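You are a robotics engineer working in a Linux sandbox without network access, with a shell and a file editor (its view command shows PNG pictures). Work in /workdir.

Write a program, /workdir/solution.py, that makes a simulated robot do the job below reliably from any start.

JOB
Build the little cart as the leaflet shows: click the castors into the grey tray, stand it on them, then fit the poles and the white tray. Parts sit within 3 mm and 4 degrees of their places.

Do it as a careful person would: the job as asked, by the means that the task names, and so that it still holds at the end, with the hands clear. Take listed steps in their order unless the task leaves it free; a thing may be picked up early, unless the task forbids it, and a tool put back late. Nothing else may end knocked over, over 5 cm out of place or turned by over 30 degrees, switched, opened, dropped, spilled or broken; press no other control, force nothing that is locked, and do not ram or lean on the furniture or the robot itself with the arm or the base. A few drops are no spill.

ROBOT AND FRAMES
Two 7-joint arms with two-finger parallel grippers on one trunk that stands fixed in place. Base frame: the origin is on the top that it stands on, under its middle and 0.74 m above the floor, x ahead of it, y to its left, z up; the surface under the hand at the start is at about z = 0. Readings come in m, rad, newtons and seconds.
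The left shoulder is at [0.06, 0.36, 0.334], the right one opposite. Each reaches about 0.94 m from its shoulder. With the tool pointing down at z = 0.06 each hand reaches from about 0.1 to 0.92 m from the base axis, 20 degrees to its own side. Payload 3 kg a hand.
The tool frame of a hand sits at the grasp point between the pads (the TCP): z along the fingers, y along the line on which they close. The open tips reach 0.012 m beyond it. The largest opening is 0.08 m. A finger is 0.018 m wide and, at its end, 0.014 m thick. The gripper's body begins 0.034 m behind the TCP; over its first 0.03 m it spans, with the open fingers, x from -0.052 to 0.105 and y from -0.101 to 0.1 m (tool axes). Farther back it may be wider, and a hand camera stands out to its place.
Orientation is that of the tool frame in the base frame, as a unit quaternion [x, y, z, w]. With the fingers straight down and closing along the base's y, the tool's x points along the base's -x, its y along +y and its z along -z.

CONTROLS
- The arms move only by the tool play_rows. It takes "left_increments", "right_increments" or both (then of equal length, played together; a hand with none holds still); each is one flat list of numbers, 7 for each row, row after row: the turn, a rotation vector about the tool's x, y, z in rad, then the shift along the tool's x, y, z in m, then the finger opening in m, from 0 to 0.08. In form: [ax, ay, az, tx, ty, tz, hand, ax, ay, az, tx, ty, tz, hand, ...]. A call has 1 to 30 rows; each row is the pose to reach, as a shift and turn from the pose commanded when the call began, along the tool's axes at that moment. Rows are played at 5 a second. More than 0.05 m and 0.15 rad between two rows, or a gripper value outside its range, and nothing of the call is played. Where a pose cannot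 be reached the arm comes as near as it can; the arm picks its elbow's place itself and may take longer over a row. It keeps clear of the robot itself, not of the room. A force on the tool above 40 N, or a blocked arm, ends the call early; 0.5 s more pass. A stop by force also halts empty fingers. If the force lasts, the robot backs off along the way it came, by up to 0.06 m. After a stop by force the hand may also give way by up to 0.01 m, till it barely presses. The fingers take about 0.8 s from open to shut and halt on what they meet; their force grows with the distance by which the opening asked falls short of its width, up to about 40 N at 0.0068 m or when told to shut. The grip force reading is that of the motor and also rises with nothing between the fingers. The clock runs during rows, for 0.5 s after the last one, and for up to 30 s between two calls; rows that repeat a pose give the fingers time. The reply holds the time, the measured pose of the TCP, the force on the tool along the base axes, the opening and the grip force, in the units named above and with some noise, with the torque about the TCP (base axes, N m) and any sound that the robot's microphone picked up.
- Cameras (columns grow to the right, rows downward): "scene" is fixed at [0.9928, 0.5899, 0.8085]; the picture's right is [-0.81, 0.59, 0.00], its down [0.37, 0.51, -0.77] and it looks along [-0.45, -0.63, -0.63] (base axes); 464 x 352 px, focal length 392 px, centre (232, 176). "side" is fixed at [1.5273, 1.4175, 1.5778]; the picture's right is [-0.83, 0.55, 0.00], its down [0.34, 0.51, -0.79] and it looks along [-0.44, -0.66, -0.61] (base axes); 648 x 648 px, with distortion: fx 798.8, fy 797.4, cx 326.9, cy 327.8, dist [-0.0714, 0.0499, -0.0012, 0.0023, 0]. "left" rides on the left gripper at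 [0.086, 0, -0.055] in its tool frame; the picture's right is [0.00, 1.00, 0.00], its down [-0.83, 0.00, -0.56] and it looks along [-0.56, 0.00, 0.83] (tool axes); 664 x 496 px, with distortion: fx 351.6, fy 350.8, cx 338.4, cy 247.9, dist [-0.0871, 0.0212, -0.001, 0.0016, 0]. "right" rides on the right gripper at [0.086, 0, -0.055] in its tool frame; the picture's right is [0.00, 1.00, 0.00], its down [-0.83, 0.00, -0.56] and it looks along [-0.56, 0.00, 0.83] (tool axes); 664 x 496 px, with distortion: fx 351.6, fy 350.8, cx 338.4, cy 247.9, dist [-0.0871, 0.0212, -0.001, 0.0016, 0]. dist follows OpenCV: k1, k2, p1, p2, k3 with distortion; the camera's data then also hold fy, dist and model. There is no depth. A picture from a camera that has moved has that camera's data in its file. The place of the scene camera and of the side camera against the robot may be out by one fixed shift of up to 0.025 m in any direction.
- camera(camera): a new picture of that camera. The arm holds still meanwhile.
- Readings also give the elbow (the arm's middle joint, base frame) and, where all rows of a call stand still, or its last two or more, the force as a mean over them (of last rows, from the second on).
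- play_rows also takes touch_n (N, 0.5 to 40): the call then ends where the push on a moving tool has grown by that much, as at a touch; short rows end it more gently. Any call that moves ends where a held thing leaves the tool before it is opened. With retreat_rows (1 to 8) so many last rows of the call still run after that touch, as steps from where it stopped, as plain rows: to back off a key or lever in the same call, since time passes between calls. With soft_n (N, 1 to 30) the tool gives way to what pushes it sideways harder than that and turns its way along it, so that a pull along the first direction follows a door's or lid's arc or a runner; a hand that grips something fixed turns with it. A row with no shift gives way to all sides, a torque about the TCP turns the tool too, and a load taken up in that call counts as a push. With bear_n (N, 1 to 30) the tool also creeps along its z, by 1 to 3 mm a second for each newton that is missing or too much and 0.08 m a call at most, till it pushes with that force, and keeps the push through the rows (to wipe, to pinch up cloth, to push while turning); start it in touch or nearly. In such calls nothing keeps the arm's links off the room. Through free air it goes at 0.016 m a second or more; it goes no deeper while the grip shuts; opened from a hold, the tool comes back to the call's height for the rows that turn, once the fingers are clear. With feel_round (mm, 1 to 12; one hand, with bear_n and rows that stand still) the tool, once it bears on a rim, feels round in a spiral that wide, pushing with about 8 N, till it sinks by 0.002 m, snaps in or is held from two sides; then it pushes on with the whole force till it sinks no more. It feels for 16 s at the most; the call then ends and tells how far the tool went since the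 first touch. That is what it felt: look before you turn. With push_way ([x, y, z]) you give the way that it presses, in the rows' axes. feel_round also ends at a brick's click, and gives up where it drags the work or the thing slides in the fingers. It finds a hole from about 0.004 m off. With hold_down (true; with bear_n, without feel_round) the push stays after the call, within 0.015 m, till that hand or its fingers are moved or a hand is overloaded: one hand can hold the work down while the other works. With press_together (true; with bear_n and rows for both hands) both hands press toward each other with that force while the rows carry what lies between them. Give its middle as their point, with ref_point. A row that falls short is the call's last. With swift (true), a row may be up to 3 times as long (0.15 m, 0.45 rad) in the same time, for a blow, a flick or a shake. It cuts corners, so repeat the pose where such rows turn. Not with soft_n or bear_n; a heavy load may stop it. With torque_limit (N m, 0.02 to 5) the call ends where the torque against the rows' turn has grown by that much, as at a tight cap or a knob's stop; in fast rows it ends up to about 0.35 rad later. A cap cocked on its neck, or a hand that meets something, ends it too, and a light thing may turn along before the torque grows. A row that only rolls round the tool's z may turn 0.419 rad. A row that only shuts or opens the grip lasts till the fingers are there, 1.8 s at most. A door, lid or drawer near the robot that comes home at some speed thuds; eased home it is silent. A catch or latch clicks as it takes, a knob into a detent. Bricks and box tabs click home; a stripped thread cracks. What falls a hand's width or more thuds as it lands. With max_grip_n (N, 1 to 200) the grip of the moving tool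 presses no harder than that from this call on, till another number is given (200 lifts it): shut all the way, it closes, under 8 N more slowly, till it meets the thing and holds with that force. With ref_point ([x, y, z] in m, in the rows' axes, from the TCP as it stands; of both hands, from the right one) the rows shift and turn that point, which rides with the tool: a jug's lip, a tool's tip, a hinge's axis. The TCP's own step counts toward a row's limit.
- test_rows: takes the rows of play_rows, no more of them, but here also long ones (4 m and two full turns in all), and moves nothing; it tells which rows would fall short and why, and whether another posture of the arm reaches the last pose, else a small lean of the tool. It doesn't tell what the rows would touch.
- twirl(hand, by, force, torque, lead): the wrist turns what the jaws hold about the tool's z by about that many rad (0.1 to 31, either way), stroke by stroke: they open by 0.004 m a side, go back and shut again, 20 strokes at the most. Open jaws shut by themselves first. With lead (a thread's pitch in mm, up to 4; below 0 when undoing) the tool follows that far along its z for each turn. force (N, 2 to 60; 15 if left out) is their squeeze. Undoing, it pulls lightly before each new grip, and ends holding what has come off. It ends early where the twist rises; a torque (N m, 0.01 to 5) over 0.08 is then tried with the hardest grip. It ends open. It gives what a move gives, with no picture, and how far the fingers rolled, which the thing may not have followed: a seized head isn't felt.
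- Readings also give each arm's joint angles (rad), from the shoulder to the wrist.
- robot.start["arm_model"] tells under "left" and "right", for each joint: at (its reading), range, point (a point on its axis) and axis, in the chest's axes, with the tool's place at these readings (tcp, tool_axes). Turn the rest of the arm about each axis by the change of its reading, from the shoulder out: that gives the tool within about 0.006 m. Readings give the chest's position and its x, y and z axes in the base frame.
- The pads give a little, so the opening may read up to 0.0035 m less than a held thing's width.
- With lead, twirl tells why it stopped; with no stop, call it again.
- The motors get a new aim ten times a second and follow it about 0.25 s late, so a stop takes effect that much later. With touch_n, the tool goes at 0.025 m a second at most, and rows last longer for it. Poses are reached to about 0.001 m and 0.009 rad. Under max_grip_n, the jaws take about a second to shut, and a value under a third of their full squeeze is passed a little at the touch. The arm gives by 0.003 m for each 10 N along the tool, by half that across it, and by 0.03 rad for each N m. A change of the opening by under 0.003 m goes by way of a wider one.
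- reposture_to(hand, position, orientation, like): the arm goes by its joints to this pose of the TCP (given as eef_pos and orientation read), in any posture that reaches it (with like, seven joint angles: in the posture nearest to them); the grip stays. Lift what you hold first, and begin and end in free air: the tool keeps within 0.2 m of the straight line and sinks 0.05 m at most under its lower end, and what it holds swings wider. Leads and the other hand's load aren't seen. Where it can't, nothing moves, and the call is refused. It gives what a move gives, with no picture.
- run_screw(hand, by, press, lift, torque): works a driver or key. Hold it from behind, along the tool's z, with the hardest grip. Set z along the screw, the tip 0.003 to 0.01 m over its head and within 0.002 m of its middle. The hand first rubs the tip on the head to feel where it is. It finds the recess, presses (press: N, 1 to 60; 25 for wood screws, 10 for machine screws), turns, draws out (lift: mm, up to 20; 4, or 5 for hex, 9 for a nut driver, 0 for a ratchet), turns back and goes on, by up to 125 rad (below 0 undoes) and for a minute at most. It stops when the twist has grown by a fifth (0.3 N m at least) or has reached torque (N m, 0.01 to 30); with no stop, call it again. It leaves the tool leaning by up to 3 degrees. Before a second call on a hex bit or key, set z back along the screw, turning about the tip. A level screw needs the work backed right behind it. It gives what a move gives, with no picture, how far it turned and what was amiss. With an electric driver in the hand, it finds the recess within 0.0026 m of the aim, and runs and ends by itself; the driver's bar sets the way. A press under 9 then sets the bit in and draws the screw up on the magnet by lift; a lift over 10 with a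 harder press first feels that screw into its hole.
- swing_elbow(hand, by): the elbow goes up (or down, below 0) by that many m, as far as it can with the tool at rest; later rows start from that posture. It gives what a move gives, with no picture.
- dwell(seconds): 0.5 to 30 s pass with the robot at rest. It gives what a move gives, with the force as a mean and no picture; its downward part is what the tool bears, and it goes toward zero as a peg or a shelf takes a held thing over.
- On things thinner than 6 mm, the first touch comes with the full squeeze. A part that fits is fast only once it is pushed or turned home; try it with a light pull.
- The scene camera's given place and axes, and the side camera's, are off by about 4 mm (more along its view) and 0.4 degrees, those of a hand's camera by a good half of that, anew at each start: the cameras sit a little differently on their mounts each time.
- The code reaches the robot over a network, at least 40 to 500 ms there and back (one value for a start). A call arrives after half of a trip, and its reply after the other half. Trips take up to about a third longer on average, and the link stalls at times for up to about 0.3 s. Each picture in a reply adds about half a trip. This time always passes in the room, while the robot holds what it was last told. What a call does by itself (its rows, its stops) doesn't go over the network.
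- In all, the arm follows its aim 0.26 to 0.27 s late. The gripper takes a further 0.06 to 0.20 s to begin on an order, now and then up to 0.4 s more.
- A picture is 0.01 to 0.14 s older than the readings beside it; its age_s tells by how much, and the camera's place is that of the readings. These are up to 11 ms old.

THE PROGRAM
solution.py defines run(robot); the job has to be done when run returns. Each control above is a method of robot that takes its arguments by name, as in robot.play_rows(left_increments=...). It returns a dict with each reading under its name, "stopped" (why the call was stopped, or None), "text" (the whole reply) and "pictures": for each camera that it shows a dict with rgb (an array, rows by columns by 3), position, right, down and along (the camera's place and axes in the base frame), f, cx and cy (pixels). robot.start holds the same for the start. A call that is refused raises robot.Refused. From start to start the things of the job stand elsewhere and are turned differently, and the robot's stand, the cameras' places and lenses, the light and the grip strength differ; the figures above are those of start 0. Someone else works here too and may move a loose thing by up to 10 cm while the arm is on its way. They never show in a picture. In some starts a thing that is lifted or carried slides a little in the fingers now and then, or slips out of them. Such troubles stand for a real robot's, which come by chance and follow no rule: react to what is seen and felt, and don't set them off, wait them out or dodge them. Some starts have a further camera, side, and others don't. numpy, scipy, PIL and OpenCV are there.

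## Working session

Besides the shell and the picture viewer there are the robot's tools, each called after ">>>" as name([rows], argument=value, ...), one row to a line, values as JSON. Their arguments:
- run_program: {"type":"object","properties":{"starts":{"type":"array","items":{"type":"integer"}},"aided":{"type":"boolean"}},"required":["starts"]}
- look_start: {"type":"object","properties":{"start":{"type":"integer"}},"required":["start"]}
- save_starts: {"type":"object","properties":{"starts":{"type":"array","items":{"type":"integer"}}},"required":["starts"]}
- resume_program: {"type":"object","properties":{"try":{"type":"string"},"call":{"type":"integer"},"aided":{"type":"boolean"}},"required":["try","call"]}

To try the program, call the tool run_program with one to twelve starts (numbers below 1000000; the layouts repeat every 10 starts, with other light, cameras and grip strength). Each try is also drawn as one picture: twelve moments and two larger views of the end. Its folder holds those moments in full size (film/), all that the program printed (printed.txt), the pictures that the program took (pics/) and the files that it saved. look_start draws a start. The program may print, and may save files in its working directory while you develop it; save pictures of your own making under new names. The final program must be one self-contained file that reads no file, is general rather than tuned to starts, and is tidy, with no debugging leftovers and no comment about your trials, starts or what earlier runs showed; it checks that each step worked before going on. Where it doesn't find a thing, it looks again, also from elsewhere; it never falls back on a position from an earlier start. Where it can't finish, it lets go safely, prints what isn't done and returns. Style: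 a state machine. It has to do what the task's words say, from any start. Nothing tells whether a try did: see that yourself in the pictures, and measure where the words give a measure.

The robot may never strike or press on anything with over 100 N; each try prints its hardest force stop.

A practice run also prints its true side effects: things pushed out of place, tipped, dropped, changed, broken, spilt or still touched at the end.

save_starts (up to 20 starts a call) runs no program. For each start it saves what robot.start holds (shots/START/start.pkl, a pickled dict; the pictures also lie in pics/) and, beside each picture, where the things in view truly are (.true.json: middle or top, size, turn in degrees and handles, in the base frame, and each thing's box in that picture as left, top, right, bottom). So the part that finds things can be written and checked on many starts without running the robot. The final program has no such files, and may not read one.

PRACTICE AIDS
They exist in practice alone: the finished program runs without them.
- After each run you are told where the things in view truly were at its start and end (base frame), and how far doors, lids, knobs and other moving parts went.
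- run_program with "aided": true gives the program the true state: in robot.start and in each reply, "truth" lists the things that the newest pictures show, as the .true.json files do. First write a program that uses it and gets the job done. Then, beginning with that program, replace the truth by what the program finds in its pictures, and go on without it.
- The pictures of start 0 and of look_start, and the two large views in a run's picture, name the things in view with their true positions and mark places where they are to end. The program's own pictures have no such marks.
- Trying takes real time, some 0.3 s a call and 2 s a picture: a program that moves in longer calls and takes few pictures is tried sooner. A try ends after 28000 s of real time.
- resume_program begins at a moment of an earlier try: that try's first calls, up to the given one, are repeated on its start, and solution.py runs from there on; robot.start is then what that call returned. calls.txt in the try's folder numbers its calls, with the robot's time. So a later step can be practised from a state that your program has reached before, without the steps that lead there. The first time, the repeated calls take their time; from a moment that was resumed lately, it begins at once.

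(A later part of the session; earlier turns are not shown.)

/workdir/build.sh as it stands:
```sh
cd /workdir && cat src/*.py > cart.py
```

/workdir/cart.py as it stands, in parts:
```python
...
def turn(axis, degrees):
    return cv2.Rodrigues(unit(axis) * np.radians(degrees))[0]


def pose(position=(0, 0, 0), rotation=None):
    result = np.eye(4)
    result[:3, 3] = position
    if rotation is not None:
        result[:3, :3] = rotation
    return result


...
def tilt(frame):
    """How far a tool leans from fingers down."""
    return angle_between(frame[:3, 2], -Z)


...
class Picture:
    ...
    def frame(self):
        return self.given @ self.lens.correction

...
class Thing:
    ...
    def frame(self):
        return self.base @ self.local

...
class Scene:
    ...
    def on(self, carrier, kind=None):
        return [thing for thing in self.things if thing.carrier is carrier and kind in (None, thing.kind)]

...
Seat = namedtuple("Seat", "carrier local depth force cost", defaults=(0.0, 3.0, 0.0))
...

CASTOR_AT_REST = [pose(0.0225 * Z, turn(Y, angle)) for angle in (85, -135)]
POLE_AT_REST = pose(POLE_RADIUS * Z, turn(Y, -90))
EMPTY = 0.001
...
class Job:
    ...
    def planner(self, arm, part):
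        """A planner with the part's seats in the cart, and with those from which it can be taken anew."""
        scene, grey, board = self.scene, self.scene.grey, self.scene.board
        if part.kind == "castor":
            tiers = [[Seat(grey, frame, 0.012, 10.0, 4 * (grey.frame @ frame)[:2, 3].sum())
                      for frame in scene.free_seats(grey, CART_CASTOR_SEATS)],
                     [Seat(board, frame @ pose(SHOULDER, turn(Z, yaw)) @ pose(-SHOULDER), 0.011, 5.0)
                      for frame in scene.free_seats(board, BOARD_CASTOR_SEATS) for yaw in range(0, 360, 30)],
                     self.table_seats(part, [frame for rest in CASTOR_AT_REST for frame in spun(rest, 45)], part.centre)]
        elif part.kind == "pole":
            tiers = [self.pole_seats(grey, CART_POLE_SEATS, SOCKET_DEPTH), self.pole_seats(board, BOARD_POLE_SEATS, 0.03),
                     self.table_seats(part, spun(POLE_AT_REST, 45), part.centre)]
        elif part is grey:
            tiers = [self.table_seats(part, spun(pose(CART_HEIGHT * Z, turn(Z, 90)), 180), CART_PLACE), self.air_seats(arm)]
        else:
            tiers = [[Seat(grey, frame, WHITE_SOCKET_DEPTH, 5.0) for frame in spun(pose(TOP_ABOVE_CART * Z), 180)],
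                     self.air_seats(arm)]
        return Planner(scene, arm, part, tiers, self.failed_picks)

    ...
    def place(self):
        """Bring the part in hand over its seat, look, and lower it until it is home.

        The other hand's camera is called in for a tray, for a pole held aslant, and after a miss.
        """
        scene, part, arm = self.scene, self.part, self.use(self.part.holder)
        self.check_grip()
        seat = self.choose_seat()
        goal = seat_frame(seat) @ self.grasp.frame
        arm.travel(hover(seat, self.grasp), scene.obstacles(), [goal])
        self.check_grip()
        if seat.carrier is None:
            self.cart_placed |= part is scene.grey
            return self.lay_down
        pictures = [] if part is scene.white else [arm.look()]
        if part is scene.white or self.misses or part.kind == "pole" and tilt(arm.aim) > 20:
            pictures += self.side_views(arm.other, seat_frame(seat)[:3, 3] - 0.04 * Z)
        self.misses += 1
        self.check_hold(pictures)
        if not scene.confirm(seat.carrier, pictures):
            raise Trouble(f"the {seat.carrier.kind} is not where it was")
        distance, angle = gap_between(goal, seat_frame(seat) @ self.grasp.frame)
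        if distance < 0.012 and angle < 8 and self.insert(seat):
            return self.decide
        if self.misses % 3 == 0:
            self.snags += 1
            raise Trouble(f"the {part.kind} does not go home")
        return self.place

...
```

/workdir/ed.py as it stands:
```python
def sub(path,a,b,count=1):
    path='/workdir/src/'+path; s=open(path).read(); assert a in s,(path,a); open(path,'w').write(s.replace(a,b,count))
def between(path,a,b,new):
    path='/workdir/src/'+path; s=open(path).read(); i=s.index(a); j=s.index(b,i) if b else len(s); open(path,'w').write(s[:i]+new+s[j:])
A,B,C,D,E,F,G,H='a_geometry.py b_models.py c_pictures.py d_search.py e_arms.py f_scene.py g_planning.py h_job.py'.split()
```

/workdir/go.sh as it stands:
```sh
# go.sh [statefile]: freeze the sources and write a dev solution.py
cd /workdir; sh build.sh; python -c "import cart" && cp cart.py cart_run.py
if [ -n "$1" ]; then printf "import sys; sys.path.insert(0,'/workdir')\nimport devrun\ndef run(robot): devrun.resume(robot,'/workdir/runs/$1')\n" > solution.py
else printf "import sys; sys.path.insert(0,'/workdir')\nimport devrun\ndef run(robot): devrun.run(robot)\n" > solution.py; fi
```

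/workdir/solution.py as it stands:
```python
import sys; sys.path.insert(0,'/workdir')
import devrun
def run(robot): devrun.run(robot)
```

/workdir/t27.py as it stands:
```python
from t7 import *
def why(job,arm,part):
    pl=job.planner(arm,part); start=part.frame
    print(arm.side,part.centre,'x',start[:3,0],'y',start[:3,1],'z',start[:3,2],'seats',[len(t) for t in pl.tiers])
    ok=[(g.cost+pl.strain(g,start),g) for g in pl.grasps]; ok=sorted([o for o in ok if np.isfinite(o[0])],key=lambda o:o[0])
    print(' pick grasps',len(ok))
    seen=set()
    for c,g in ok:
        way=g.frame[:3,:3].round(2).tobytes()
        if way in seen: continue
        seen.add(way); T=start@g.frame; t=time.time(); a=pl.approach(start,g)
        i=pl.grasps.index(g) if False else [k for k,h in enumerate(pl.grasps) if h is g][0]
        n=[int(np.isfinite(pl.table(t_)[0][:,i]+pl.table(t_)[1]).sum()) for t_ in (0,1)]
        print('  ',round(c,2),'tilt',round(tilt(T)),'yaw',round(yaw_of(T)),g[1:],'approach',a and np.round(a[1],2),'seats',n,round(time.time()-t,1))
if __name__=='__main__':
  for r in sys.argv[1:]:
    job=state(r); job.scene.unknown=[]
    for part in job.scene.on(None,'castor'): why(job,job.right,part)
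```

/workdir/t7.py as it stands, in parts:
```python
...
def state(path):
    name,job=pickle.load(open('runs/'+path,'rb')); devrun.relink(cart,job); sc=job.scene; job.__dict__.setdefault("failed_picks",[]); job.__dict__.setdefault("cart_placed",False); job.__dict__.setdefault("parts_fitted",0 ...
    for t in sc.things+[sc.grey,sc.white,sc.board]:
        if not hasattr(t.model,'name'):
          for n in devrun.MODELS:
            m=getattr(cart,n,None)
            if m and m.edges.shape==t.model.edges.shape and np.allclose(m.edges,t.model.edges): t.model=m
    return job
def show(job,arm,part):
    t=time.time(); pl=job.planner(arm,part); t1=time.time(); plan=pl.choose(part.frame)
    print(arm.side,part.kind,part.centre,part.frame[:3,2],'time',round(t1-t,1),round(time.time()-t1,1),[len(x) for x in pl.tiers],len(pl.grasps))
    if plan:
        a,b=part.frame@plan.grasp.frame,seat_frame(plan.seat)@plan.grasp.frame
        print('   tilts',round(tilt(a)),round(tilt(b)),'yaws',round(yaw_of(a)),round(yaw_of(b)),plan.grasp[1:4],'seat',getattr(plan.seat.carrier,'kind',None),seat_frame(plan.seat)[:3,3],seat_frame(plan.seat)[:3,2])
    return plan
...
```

```bash
cd /workdir; python t27.py 031_start31/state191.pkl
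```

```text
right [ 0.4081 -0.5945  0.0189] x [ 0.7647  0.6433 -0.036 ] y [0.0235 0.0279 0.9993] z [ 0.6439 -0.7651  0.0062] seats [1, 48, 192]
 pick grasps 8
   4.18 tilt 2 yaw -50 (0.068, 0.0445, 4.0, False) approach [-1.11  0.25  0.44  2.63 -0.48  0.32  0.65] seats [0, 0] 5.8
   4.4 tilt 11 yaw 130 (0.068, 0.0445, 4.0, False) approach [-0.4   0.24 -0.26  2.72 -0.51  0.03 -2.41] seats [0, 0] 0.3
   4.4 tilt 11 yaw -50 (0.068, 0.0445, 4.0, False) approach [-0.79  0.24  0.06  2.67 -0.91  0.1   1.04] seats [0, 0] 0.3
   4.68 tilt 2 yaw 130 (0.068, 0.0445, 4.0, False) approach [-1.11  0.25  0.44  2.63 -0.48  0.32 -2.5 ] seats [0, 0] 0.4
   4.72 tilt 20 yaw 130 (0.068, 0.0445, 4.0, False) approach [-0.7   0.28 -0.05  2.53 -1.92  0.06 -1.12] seats [0, 0] 0.3
   4.72 tilt 20 yaw -50 (0.068, 0.0445, 4.0, False) approach [ 0.44  0.66 -1.16  2.64 -1.23 -0.48  1.61] seats [1, 9] 2.7
   5.13 tilt 30 yaw -49 (0.068, 0.0445, 4.0, False) approach None seats [1, 19] 0.1
   5.51 tilt 30 yaw 131 (0.068, 0.0445, 4.0, False) approach None seats [0, 0] 0.1
```

```bash
cd /workdir; cat > /tmp/e5.py <<'EOF'
from ed import *
sub(H,'CASTOR_AT_REST = [pose(0.0225 * Z, turn(Y, angle)) for angle in (85, -135)]\n','CASTOR_ON_TREAD = [pose(0.0225 * Z, turn(Y, angle)) for angle in (85, -135)]\nCASTOR_ON_FACE = [pose(0.02 * Z, turn(X, angle)) for angle in (90, -90)]\n')
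sub(H,'''        if part.kind == "castor":
            tiers = [[Seat(grey''','''        if part.kind == "castor":
            rests = CASTOR_ON_FACE if abs(part.frame[2, 1]) > 0.7 else CASTOR_ON_TREAD
            tiers = [[Seat(grey''')
sub(H,'[frame for rest in CASTOR_AT_REST for','[frame for rest in rests for')
sub(H,'''if part is scene.white or self.misses or part.kind == "pole" and tilt(arm.aim) > 20:''','''if part is scene.white or self.misses or tilt(arm.aim) > 40:''')
sub(H,"for a tray, for a pole held aslant, and after a miss.","for a tray, for a hand that leans far, and after a miss.")
EOF
PYTHONPATH=. python /tmp/e5.py; cat > t48.py <<'EOF'
from t7 import *
job=state('031_start31/state191.pkl'); job.scene.unknown=[]
show(job,job.right,job.scene.on(None,'castor')[0])
EOF
python t48.py
cat > drops <<'EOF'
{"12":{"white tray":[0.5],"pole":[0.5]},"14":{"white tray":[0.75],"pole":[0,0.8]},"22":{"white tray":[0.95],"pole":[0,0,0.3]},"24":{"white tray":[0.3,0.62],"pole":[0,0,0,0.9]}}
EOF
sh go.sh
```

```text
right castor [ 0.4081 -0.5945  0.0189] [ 0.6439 -0.7651  0.0062] time 0.4 49.1 [1, 48, 192] 526
   tilts 11 10 yaws -50 -90 (0.068, 0.0445, 4.0) seat None [ 0.34 -0.61  0.02] [ 0. -1.  0.]
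```

>>> run_program(starts=[12,14,22,24])

```text
start 12: the program ran to its end; ended at 641 s after 244 calls; force stops 0; side effects: none; picture: runs/032_start12/film.png
truly, at the start (base frame, m): grey cart tray middle [0.483, -0.058, 0.021], turned 84.0 degrees; cart pole middle [0.465, -0.443, 0.099], turned 0.0 degrees; cart pole middle [0.465, -0.363, 0.099], turned 0.0 degrees; cart pole middle [0.395, -0.443, 0.099], turned 0.0 degrees; cart pole middle [0.395, -0.363, 0.099], turned 0.0 degrees; white cart tray middle [0.567, 0.244, 0.021], turned 4.0 degrees; castor middle [0.615, -0.443, 0.043], turned 90.0 degrees; castor middle [0.615, -0.363, 0.043], turned 90.0 degrees; castor middle [0.535, -0.443, 0.043], turned 90.0 degrees; castor middle [0.535, -0.363, 0.043], turned 90.0 degrees; cart parts board middle [0.51, -0.403, 0.02], turned 90.0 degrees; cart leaflet middle [0.181, -0.009, 0.133], turned 96.0 degrees
truly, at the end (base frame, m): grey cart tray middle [0.482, -0.059, 0.021], turned 84.0 degrees; cart pole middle [0.465, -0.443, 0.099], turned 0.0 degrees; cart pole middle [0.465, -0.363, 0.099], turned 0.0 degrees; cart pole middle [0.395, -0.443, 0.099], turned 0.0 degrees; cart pole middle [0.395, -0.363, 0.099], turned 0.0 degrees; white cart tray middle [0.567, 0.244, 0.021], turned 4.0 degrees; castor middle [0.537, -0.188, 0.06], turned 84.0 degrees; castor middle [0.382, -0.172, 0.06], turned 84.0 degrees; castor middle [0.407, 0.073, 0.06], turned 84.0 degrees; castor middle [0.355, -0.043, 0.021], turned 174.0 degrees; cart parts board middle [0.51, -0.403, 0.02], turned 90.0 degrees
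place: the castor has slipped out of the fingers; fetch_castor: the castor has slipped out of the fingers; fetch_castor: there is no way to take a castor; fetch_castor: there is no way to take a castor; fetch_castor: there is no way to take a castor; fetch_castor: there is no way to take a castor; fetch_castor: there is no way to take a castor; fetch_castor: there is no way to take a castor; Not done: clicking in the castors, standing the grey tray on its castors, fitting the pole | t 640.8 calls 244

start 14: the program ran to its end; ended at 1332 s after 524 calls; force stops 0; side effects: none; picture: runs/032_start14/film.png
truly, at the start (base frame, m): grey cart tray middle [0.468, -0.078, 0.021], turned 91.0 degrees; cart pole middle [0.465, -0.443, 0.099], turned 0.0 degrees; cart pole middle [0.465, -0.363, 0.099], turned 0.0 degrees; cart pole middle [0.395, -0.443, 0.099], turned 0.0 degrees; cart pole middle [0.395, -0.363, 0.099], turned 0.0 degrees; white cart tray middle [0.512, 0.326, 0.021], turned 25.0 degrees; castor middle [0.615, -0.443, 0.043], turned 90.0 degrees; castor middle [0.615, -0.363, 0.043], turned 90.0 degrees; castor middle [0.535, -0.443, 0.043], turned 90.0 degrees; castor middle [0.535, -0.363, 0.043], turned 90.0 degrees; cart parts board middle [0.51, -0.403, 0.02], turned 90.0 degrees; cart leaflet middle [0.201, -0.009, 0.133], turned 91.0 degrees
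truly, at the end (base frame, m): grey cart tray middle [0.48, -0.071, 0.068], turned -90.0 degrees; cart pole middle [0.403, -0.194, 0.155], turned 0.0 degrees; cart pole middle [0.351, -0.196, 0.008], turned 28.0 degrees; cart pole middle [0.448, 0.163, 0.008], turned -49.0 degrees; cart pole middle [0.403, 0.052, 0.155], turned 0.0 degrees; white cart tray middle [0.512, 0.326, 0.021], turned 25.0 degrees; castor middle [0.549, 0.052, 0.03], turned -90.0 degrees; castor middle [0.393, 0.052, 0.03], turned -90.0 degrees; castor middle [0.548, -0.194, 0.03], turned -90.0 degrees; castor middle [0.392, -0.194, 0.03], turned -90.0 degrees; cart parts board middle [0.51, -0.403, 0.02], turned 90.0 degrees
place: the pole has slipped out of the fingers; place: dropped on purpose; fetch_pole: there is no way to take a pole; fetch_pole: there is no way to take a pole; fetch_pole: there is no way to take a pole; fetch_pole: there is no way to take a pole; fetch_pole: there is no way to take a pole; fetch_pole: there is no way to take a pole; Not done: fitting the poles, fitting the white tray. | t 1332.1 calls 524

start 22: the program ran to its end; ended at 657 s after 256 calls; force stops 0; side effects: none; picture: runs/032_start22/film.png
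truly, at the start (base frame, m): grey cart tray middle [0.483, -0.058, 0.021], turned 84.0 degrees; cart pole middle [0.465, -0.443, 0.099], turned 0.0 degrees; cart pole middle [0.465, -0.363, 0.099], turned 0.0 degrees; cart pole middle [0.395, -0.443, 0.099], turned 0.0 degrees; cart pole middle [0.395, -0.363, 0.099], turned 0.0 degrees; white cart tray middle [0.567, 0.244, 0.021], turned 4.0 degrees; castor middle [0.615, -0.443, 0.043], turned 90.0 degrees; castor middle [0.615, -0.363, 0.043], turned 90.0 degrees; castor middle [0.535, -0.443, 0.043], turned 90.0 degrees; castor middle [0.535, -0.363, 0.043], turned 90.0 degrees; cart parts board middle [0.51, -0.403, 0.02], turned 90.0 degrees; cart leaflet middle [0.181, -0.009, 0.133], turned 96.0 degrees
truly, at the end (base frame, m): grey cart tray middle [0.48, -0.069, 0.068], turned -90.0 degrees; cart pole middle [0.402, 0.054, 0.155], turned 0.0 degrees; cart pole middle [0.401, -0.192, 0.155], turned 0.0 degrees; cart pole middle [0.558, 0.053, 0.155], turned 0.0 degrees; cart pole middle [0.557, -0.193, 0.155], turned 0.0 degrees; white cart tray middle [0.48, -0.069, 0.245], turned 90.0 degrees; castor middle [0.548, 0.053, 0.029], turned -90.0 degrees; castor middle [0.392, 0.054, 0.029], turned -91.0 degrees; castor middle [0.547, -0.193, 0.029], turned -90.0 degrees; castor middle [0.391, -0.192, 0.029], turned -90.0 degrees; cart parts board middle [0.51, -0.403, 0.02], turned 90.0 degrees
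fetch_white_tray: the white tray is not where it was; place: dropped on purpose; The cart is built. | t 656.8 calls 256

start 24: the program ran to its end; ended at 633 s after 225 calls; force stops 0; side effects: none; picture: runs/032_start24/film.png
truly, at the start (base frame, m): grey cart tray middle [0.468, -0.078, 0.021], turned 91.0 degrees; cart pole middle [0.465, -0.443, 0.099], turned 0.0 degrees; cart pole middle [0.465, -0.363, 0.099], turned 0.0 degrees; cart pole middle [0.395, -0.443, 0.099], turned 0.0 degrees; cart pole middle [0.395, -0.363, 0.099], turned 0.0 degrees; white cart tray middle [0.512, 0.326, 0.021], turned 25.0 degrees; castor middle [0.615, -0.443, 0.043], turned 90.0 degrees; castor middle [0.615, -0.363, 0.043], turned 90.0 degrees; castor middle [0.535, -0.443, 0.043], turned 90.0 degrees; castor middle [0.535, -0.363, 0.043], turned 90.0 degrees; cart parts board middle [0.51, -0.403, 0.02], turned 90.0 degrees; cart leaflet middle [0.201, -0.009, 0.133], turned 91.0 degrees
truly, at the end (base frame, m): grey cart tray middle [0.472, -0.078, 0.021], turned 91.0 degrees; cart pole middle [0.465, -0.443, 0.099], turned 0.0 degrees; cart pole middle [0.465, -0.363, 0.099], turned 0.0 degrees; cart pole middle [0.395, -0.443, 0.099], turned 0.0 degrees; cart pole middle [0.395, -0.363, 0.099], turned 0.0 degrees; white cart tray middle [0.512, 0.326, 0.021], turned 25.0 degrees; castor middle [0.386, -0.202, 0.06], turned 91.0 degrees; castor middle [0.384, -0.287, 0.022], turned 90.0 degrees; castor middle [0.382, 0.044, 0.06], turned 91.0 degrees; castor middle [0.542, -0.199, 0.06], turned 91.0 degrees; cart parts board middle [0.51, -0.403, 0.02], turned 90.0 degrees
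place: the right arm stopped: stopped in row 10 (right hand): the held thing left the tool; fetch_castor: no further castor is found; fetch_castor: there is no way to take a castor; fetch_castor: there is no way to take a castor; fetch_castor: there is no way to take a castor; fetch_castor: there is no way to take a castor; fetch_castor: there is no way to take a castor; fetch_castor: there is no way to take a castor; Not done: clicking in the castors, standing the grey tray on its castors, fitting the pole | t 633.2 calls 225
```

```bash
cd /workdir; ls; wc -l src/*.py; cat st.sh; cat go.sh; cat drops; ls runs | tail -20
```

```text
__pycache__
build.sh
bundle.py
cart.py
cart_run.py
dev.py
devrig.py
devrun.py
drops
e1.py
e10.py
e2.py
e3.py
e4.py
e5.py
e6.py
e7.py
e8.py
e9.py
ed.py
exp_full.py
go.sh
heat.py
last.sh
lst.py
mont.py
off.py
pics
runs
setbacks
shots
sim.py
slips.py
solution.py
src
st.sh
start0
t1.py
t10.py
t11.py
t12.py
t13.py
t14.py
t15.py
t16.py
t17.py
t18.py
t19.py
t2.py
t20.py
t21.py
t22.py
t23.py
t24.py
t25.py
t26.py
t27.py
t28.py
t29.py
t3.py
t30.py
t31.py
t32.py
t33.py
t34.py
t35.py
t36.py
t37.py
t38.py
t39.py
t4.py
t40.py
t41.py
t42.py
t43.py
t44.py
t45.py
t46.py
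t47.py
t48.py
t5.py
t6.py
t7.py
t8.py
t9.py
tr.sh
v
   224 src/a_geometry.py
   210 src/b_models.py
   234 src/c_pictures.py
   330 src/d_search.py
   369 src/e_arms.py
   292 src/f_scene.py
   207 src/g_planning.py
   514 src/h_job.py
  2380 total
grep -v "^  \[[0-9]*\] \|^    fit \|^    things" /workdir/runs/$1/trace.txt | cut -c1-${2:-150}
# go.sh [statefile]: freeze the sources and write a dev solution.py
cd /workdir; sh build.sh; python -c "import cart" && cp cart.py cart_run.py
if [ -n "$1" ]; then printf "import sys; sys.path.insert(0,'/workdir')\nimport devrun\ndef run(robot): devrun.resume(robot,'/workdir/runs/$1')\n" > solution.py
else printf "import sys; sys.path.insert(0,'/workdir')\nimport devrun\ndef run(robot): devrun.run(robot)\n" > solution.py; fi
{"12":{"white tray":[0.5],"pole":[0.5]},"14":{"white tray":[0.75],"pole":[0,0.8]},"22":{"white tray":[0.95],"pole":[0,0,0.3]},"24":{"white tray":[0.3,0.62],"pole":[0,0,0,0.9]}}
028_start6
028_start7
029_start11
029_start13
029_start15
029_start16
029_start8
029_start9
030_start21
030_start27
031_start31
031_start32
031_start33
031_start34
031_start38
031_start40
032_start12
032_start14
032_start22
032_start24
```

```bash
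cd /workdir; cat src/g_planning.py
```

```text
# ---------------------------------------------------------------------------- planning

# A grasp is the tool's pose in the frame of a part; a rough one will only do to bring the part to
# where it is taken anew.  A seat is a pose of the part on a carrier (None for the table or the
# air), how deep it goes in, and the force that tells it is home.
Grasp = namedtuple("Grasp", "frame opening width cost rough", defaults=(False,))
Seat = namedtuple("Seat", "carrier local depth force cost", defaults=(0.0, 3.0, 0.0))
Plan = namedtuple("Plan", "grasp seat")

HOVER = 0.025
LIFT = 0.045


def seat_frame(seat):
    return seat.local if seat.carrier is None else seat.carrier.frame @ seat.local


def hover(seat, grasp):
    """The tool's pose with the part a little above its seat."""
    return shifted(seat_frame(seat) @ grasp.frame, (seat.depth + HOVER) * Z)


def withdrawn(frame, distance):
    """A tool pose drawn back from a grasp, as nearly straight up as the open fingers allow."""
    slope = frame[2, 1]
    return shifted(frame, distance * unit(Z - slope * frame[:3, 1] - slope ** 2 * frame[:3, 2]))


def spun(frame, step):
    """The pose turned about the vertical through its origin, all the way round."""
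    return [pose(frame[:3, 3], turn(Z, yaw) @ frame[:3, :3]) for yaw in range(0, 360, step)]


def castor_grasps():
    """By the faces of the wheel from all round; where room is short, askew or by the tread.

    Those are shunned from which the camera sees the wheel alone, and not how the stem points.
    """
    grasps = []
    for angle, side in itertools.product(range(-170, 181, 10), (0, 180)):
        by_faces = pose(rotation=turn(Y, angle) @ turn(Z, side))
        blind = 2.0 * (angle_between(apply(by_faces, CAMERA_AT), -Z) < 30)
        grasps += [Grasp(by_faces @ pose(0.005 * Z), 0.056, WHEEL_WIDTH, blind),
                   Grasp(by_faces @ pose(-0.002 * Z), 0.056, WHEEL_WIDTH, blind + 0.3),
                   Grasp(by_faces @ pose(-0.006 * Z), 0.044, WHEEL_WIDTH, blind + 1)]
        grasps += [Grasp(by_faces @ pose(rotation=turn(axis, skew)) @ pose(depth * Z), 0.062, 0.042, 7.0, True)
                   for (axis, depth), skew in itertools.product(((X, -0.01), (Z, -0.003)), (-20, 20))]
        if abs(angle) <= 90:
            by_tread = pose(rotation=turn(X, angle) @ turn(Z, side + 90)) @ pose(-0.005 * Z)
            grasps.append(Grasp(by_tread, 0.068, 0.0445, 4.0))
    return grasps


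def pole_grasps():
    """Near an end: from beyond it, or aslant from the pole's x, which is up when it lies; else roughly, farther in."""
    grasps = []
    for end in (0, 180):
        near_end = pose(rotation=turn(X, end)) @ pose((POLE_LENGTH / 2 - 0.021) * Z)
        grasps += [Grasp(frame @ pose(rotation=DOWN), 0.036, 2 * POLE_RADIUS, 0.0) for frame in spun(near_end, 30)]
        for inward, roll, lean, side in itertools.product((0, 0.045), (0, -15, 15), range(-30, 31, 15), (0, 180)):
            aslant = pose(-inward * Z, turn(Z, roll) @ turn(Y, 90 + lean) @ DOWN @ turn(Z, side))
            back = 0.007 + 0.00014 * abs(lean)
            grasps.append(Grasp(near_end @ aslant @ pose(-back * Z), 0.03, 2 * POLE_RADIUS,
                                1 + (abs(lean) + abs(roll)) / 30, bool(inward) or lean > 0))
    return grasps


def tray_grasps(tray):
    """By a long wall from the open side, best in its middle and square to it; or roughly, by a rib on the belly."""
    grasps = []
    for side, yaw in itertools.product((-1, 1), (0, 180)):
        for along, lean in itertools.product((0, -0.04, 0.04), (0, -25, 25)):
            depth = 0.002 if lean else 0.005
            wall = pose([along, side * WALL_Y, tray.rim - depth], turn(Y, lean) @ turn(Z, yaw) @ DOWN)
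            grasps.append(Grasp(wall, 0.036, 0.0035, 100 * abs(along) + abs(lean) / 5))
        for along in (0, -0.008, 0.008):
            rib = pose([along, side * RIB_Y, -tray.height - 0.0015], turn(Z, yaw))
            grasps.append(Grasp(rib, 0.03, 0.004, 30 * abs(along), True))
    return grasps


class Planner:
    """Chooses a grasp and a seat for a part so that the hand has room at both and gets there.

    The seats come in tiers.  The first holds those where the part is to end; from a seat of a
    later tier it has to be taken anew, for a seat of an earlier one.  The later seats of a tray
    are in the air, and there it is the other hand that takes it.
    """

    MOST_ROUTES = 40

    def __init__(self, scene, arm, part, tiers, shunned):
        self.arm, self.neighbour, self.tiers, self.shunned = arm, arm.other.bulk, tiers, shunned
        self.hands_over = part in scene.trays
        self.most_tilt = {"castor": 72, "pole": 95}.get(part.kind, 106)
        self.own = [solid.moved(inverse(part.frame)) for solid in scene.whole(part)]
        self.around = scene.obstacles(part, *scene.on(part))
        self.hands, self.tables = {}, []
        grasps = tray_grasps(part.model) if self.hands_over else pole_grasps() if part.kind == "pole" else castor_grasps()
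        self.grasps = [g for g in grasps if clearance(self.own, apply(g.frame, self.hand(g)), 0.01) > 0.0005]

    def successor(self):
        """The planner for the hand that takes the part anew."""
        twin = copy.copy(self)
        if self.hands_over:
            twin.arm, twin.neighbour = self.arm.other, []
        return twin

    def hand(self, grasp):
        if grasp.opening not in self.hands:
            self.hands[grasp.opening] = hand_points(grasp.opening)
        return self.hands[grasp.opening]

    def strain(self, grasp, frame):
        """A cost that grows as the open hand leans or gets less room, with the part at this pose."""
        frame = frame @ grasp.frame
        if -frame[2, 2] < np.cos(np.radians(self.most_tilt)):
            return np.inf
        room = clearance(self.around, apply(frame, self.hand(grasp)), 0.014)
        return np.inf if room < 0.0015 else ((0.014 - room) / 0.009) ** 2 + (tilt(frame) / 45) ** 2

    def table(self, tier):
        """For the seats of a tier: the strains by seat and grasp, and the cost of going on from each seat."""
        while len(self.tables) <= tier:
            seats = self.tiers[len(self.tables)]
            strains = np.array([[self.strain(grasp, frame) for grasp in self.grasps] for frame in map(seat_frame, seats)])
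            strains = strains.reshape(len(seats), len(self.grasps))
            onward = np.array([seat.cost for seat in seats], float)
            if self.tables:
                ends = np.vstack([earlier + cost[:, None] for earlier, cost in self.tables]).min(0, initial=np.inf)
                onward += 2 + (strains + ends + [grasp.cost for grasp in self.grasps]).min(1, initial=np.inf)
            self.tables.append((strains, onward))
        return self.tables[tier]

    def approach(self, start, grasp):
        """The tool's pose and the joint angles once the part is lifted, or None if the arm does not get to it."""
        arm = self.arm
        if start is None:
            return arm.aim, arm.joints
        there = start @ grasp.frame
        if any(distance < 0.03 and angle < 15 for distance, angle in (gap_between(there, other) for other in self.shunned)):
            return None
        solids = self.around + self.neighbour + [solid.moved(start) for solid in self.own]
        lifted = shifted(there, LIFT * Z)
        route = Router(arm.chain, self.hand(grasp), solids).route(arm.aim, arm.joints, withdrawn(there, LIFT), [there, lifted])
        return route and (lifted, route.joints)

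    def carry(self, lifted, joints, grasp, seat, may_swing=True):
        """The route on which the part gets over its seat, or None."""
        load = hand_points(grasp.width, [solid.moved(inverse(grasp.frame)) for solid in self.own])
        router = Router(self.arm.chain, load, self.around + self.neighbour, True)
        return router.route(lifted, joints, hover(seat, grasp), [seat_frame(seat) @ grasp.frame], may_swing=may_swing)

    def suits(self, grasp, tier):
        last = tier == len(self.tiers) - 1
        return grasp.rough == last if self.hands_over else last or not grasp.rough

    def options(self, tier, start, held):
        """The pairs of grasp and seat in a tier that leave the hand room, the cheapest first."""
        seats, grasps = self.tiers[tier], [held] if held else self.grasps
        first = [np.inf if not self.suits(grasp, tier) else 0.0 if held else grasp.cost + self.strain(grasp, start)
                 for grasp in grasps]
        if not seats or np.isinf(first).all():
            return []
        frames = np.array([grasp.frame for grasp in grasps])
        if held:
            picks = self.arm.aim[None]
            onward = self.table(tier)[1] if tier else np.array([seat.cost for seat in seats])
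            costs = np.array([[self.strain(held, seat_frame(seat))] for seat in seats])
        else:
            picks, (strains, onward) = start @ frames, self.table(tier)
            costs = strains + first
        puts = np.array([seat_frame(seat) for seat in seats])[:, None] @ frames
        turns = np.abs(wrapped(yaw_of(picks) - yaw_of(self.arm.aim))) + np.abs(wrapped(yaw_of(puts) - yaw_of(picks)))
        costs = costs + onward[:, None] + turns / 900
        order = np.argsort(costs, axis=None)[:np.isfinite(costs).sum()]
        return [Plan(grasps[g], seats[s]) for s, g in zip(*np.unravel_index(order, costs.shape))]

    def choose(self, start=None, held=None, tiers=None):
        """The best plan for the part, which lies at a start pose or is held by a grasp; or None.

        A plan in which the arm has to swing the part round by its joints is the last resort of its tier.
        """
        approaches = {}
        for tier in range(len(self.tiers) if tiers is None else tiers):
            refused, dead_ends, last_resort = set(), set(), None
            for grasp, seat in self.options(tier, start, held):
                way = grasp.frame[:3, :3].round(2).tobytes()
                if way not in approaches:
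                    approaches[way] = self.approach(start, grasp)
                if not approaches[way] or (way, id(seat)) in refused or id(seat) in dead_ends:
                    continue
                route = self.carry(*approaches[way], grasp, seat, last_resort is None)
                refused.add((way, id(seat)))
                if route and tier and not self.successor().choose(seat_frame(seat), tiers=tier):
                    dead_ends.add(id(seat))
                elif route and route.stops:
                    last_resort = Plan(grasp, seat)
                elif route:
                    return Plan(grasp, seat)
                if len(refused) + 3 * len(dead_ends) > self.MOST_ROUTES:
                    break
            if last_resort:
                return last_resort
        return None
```

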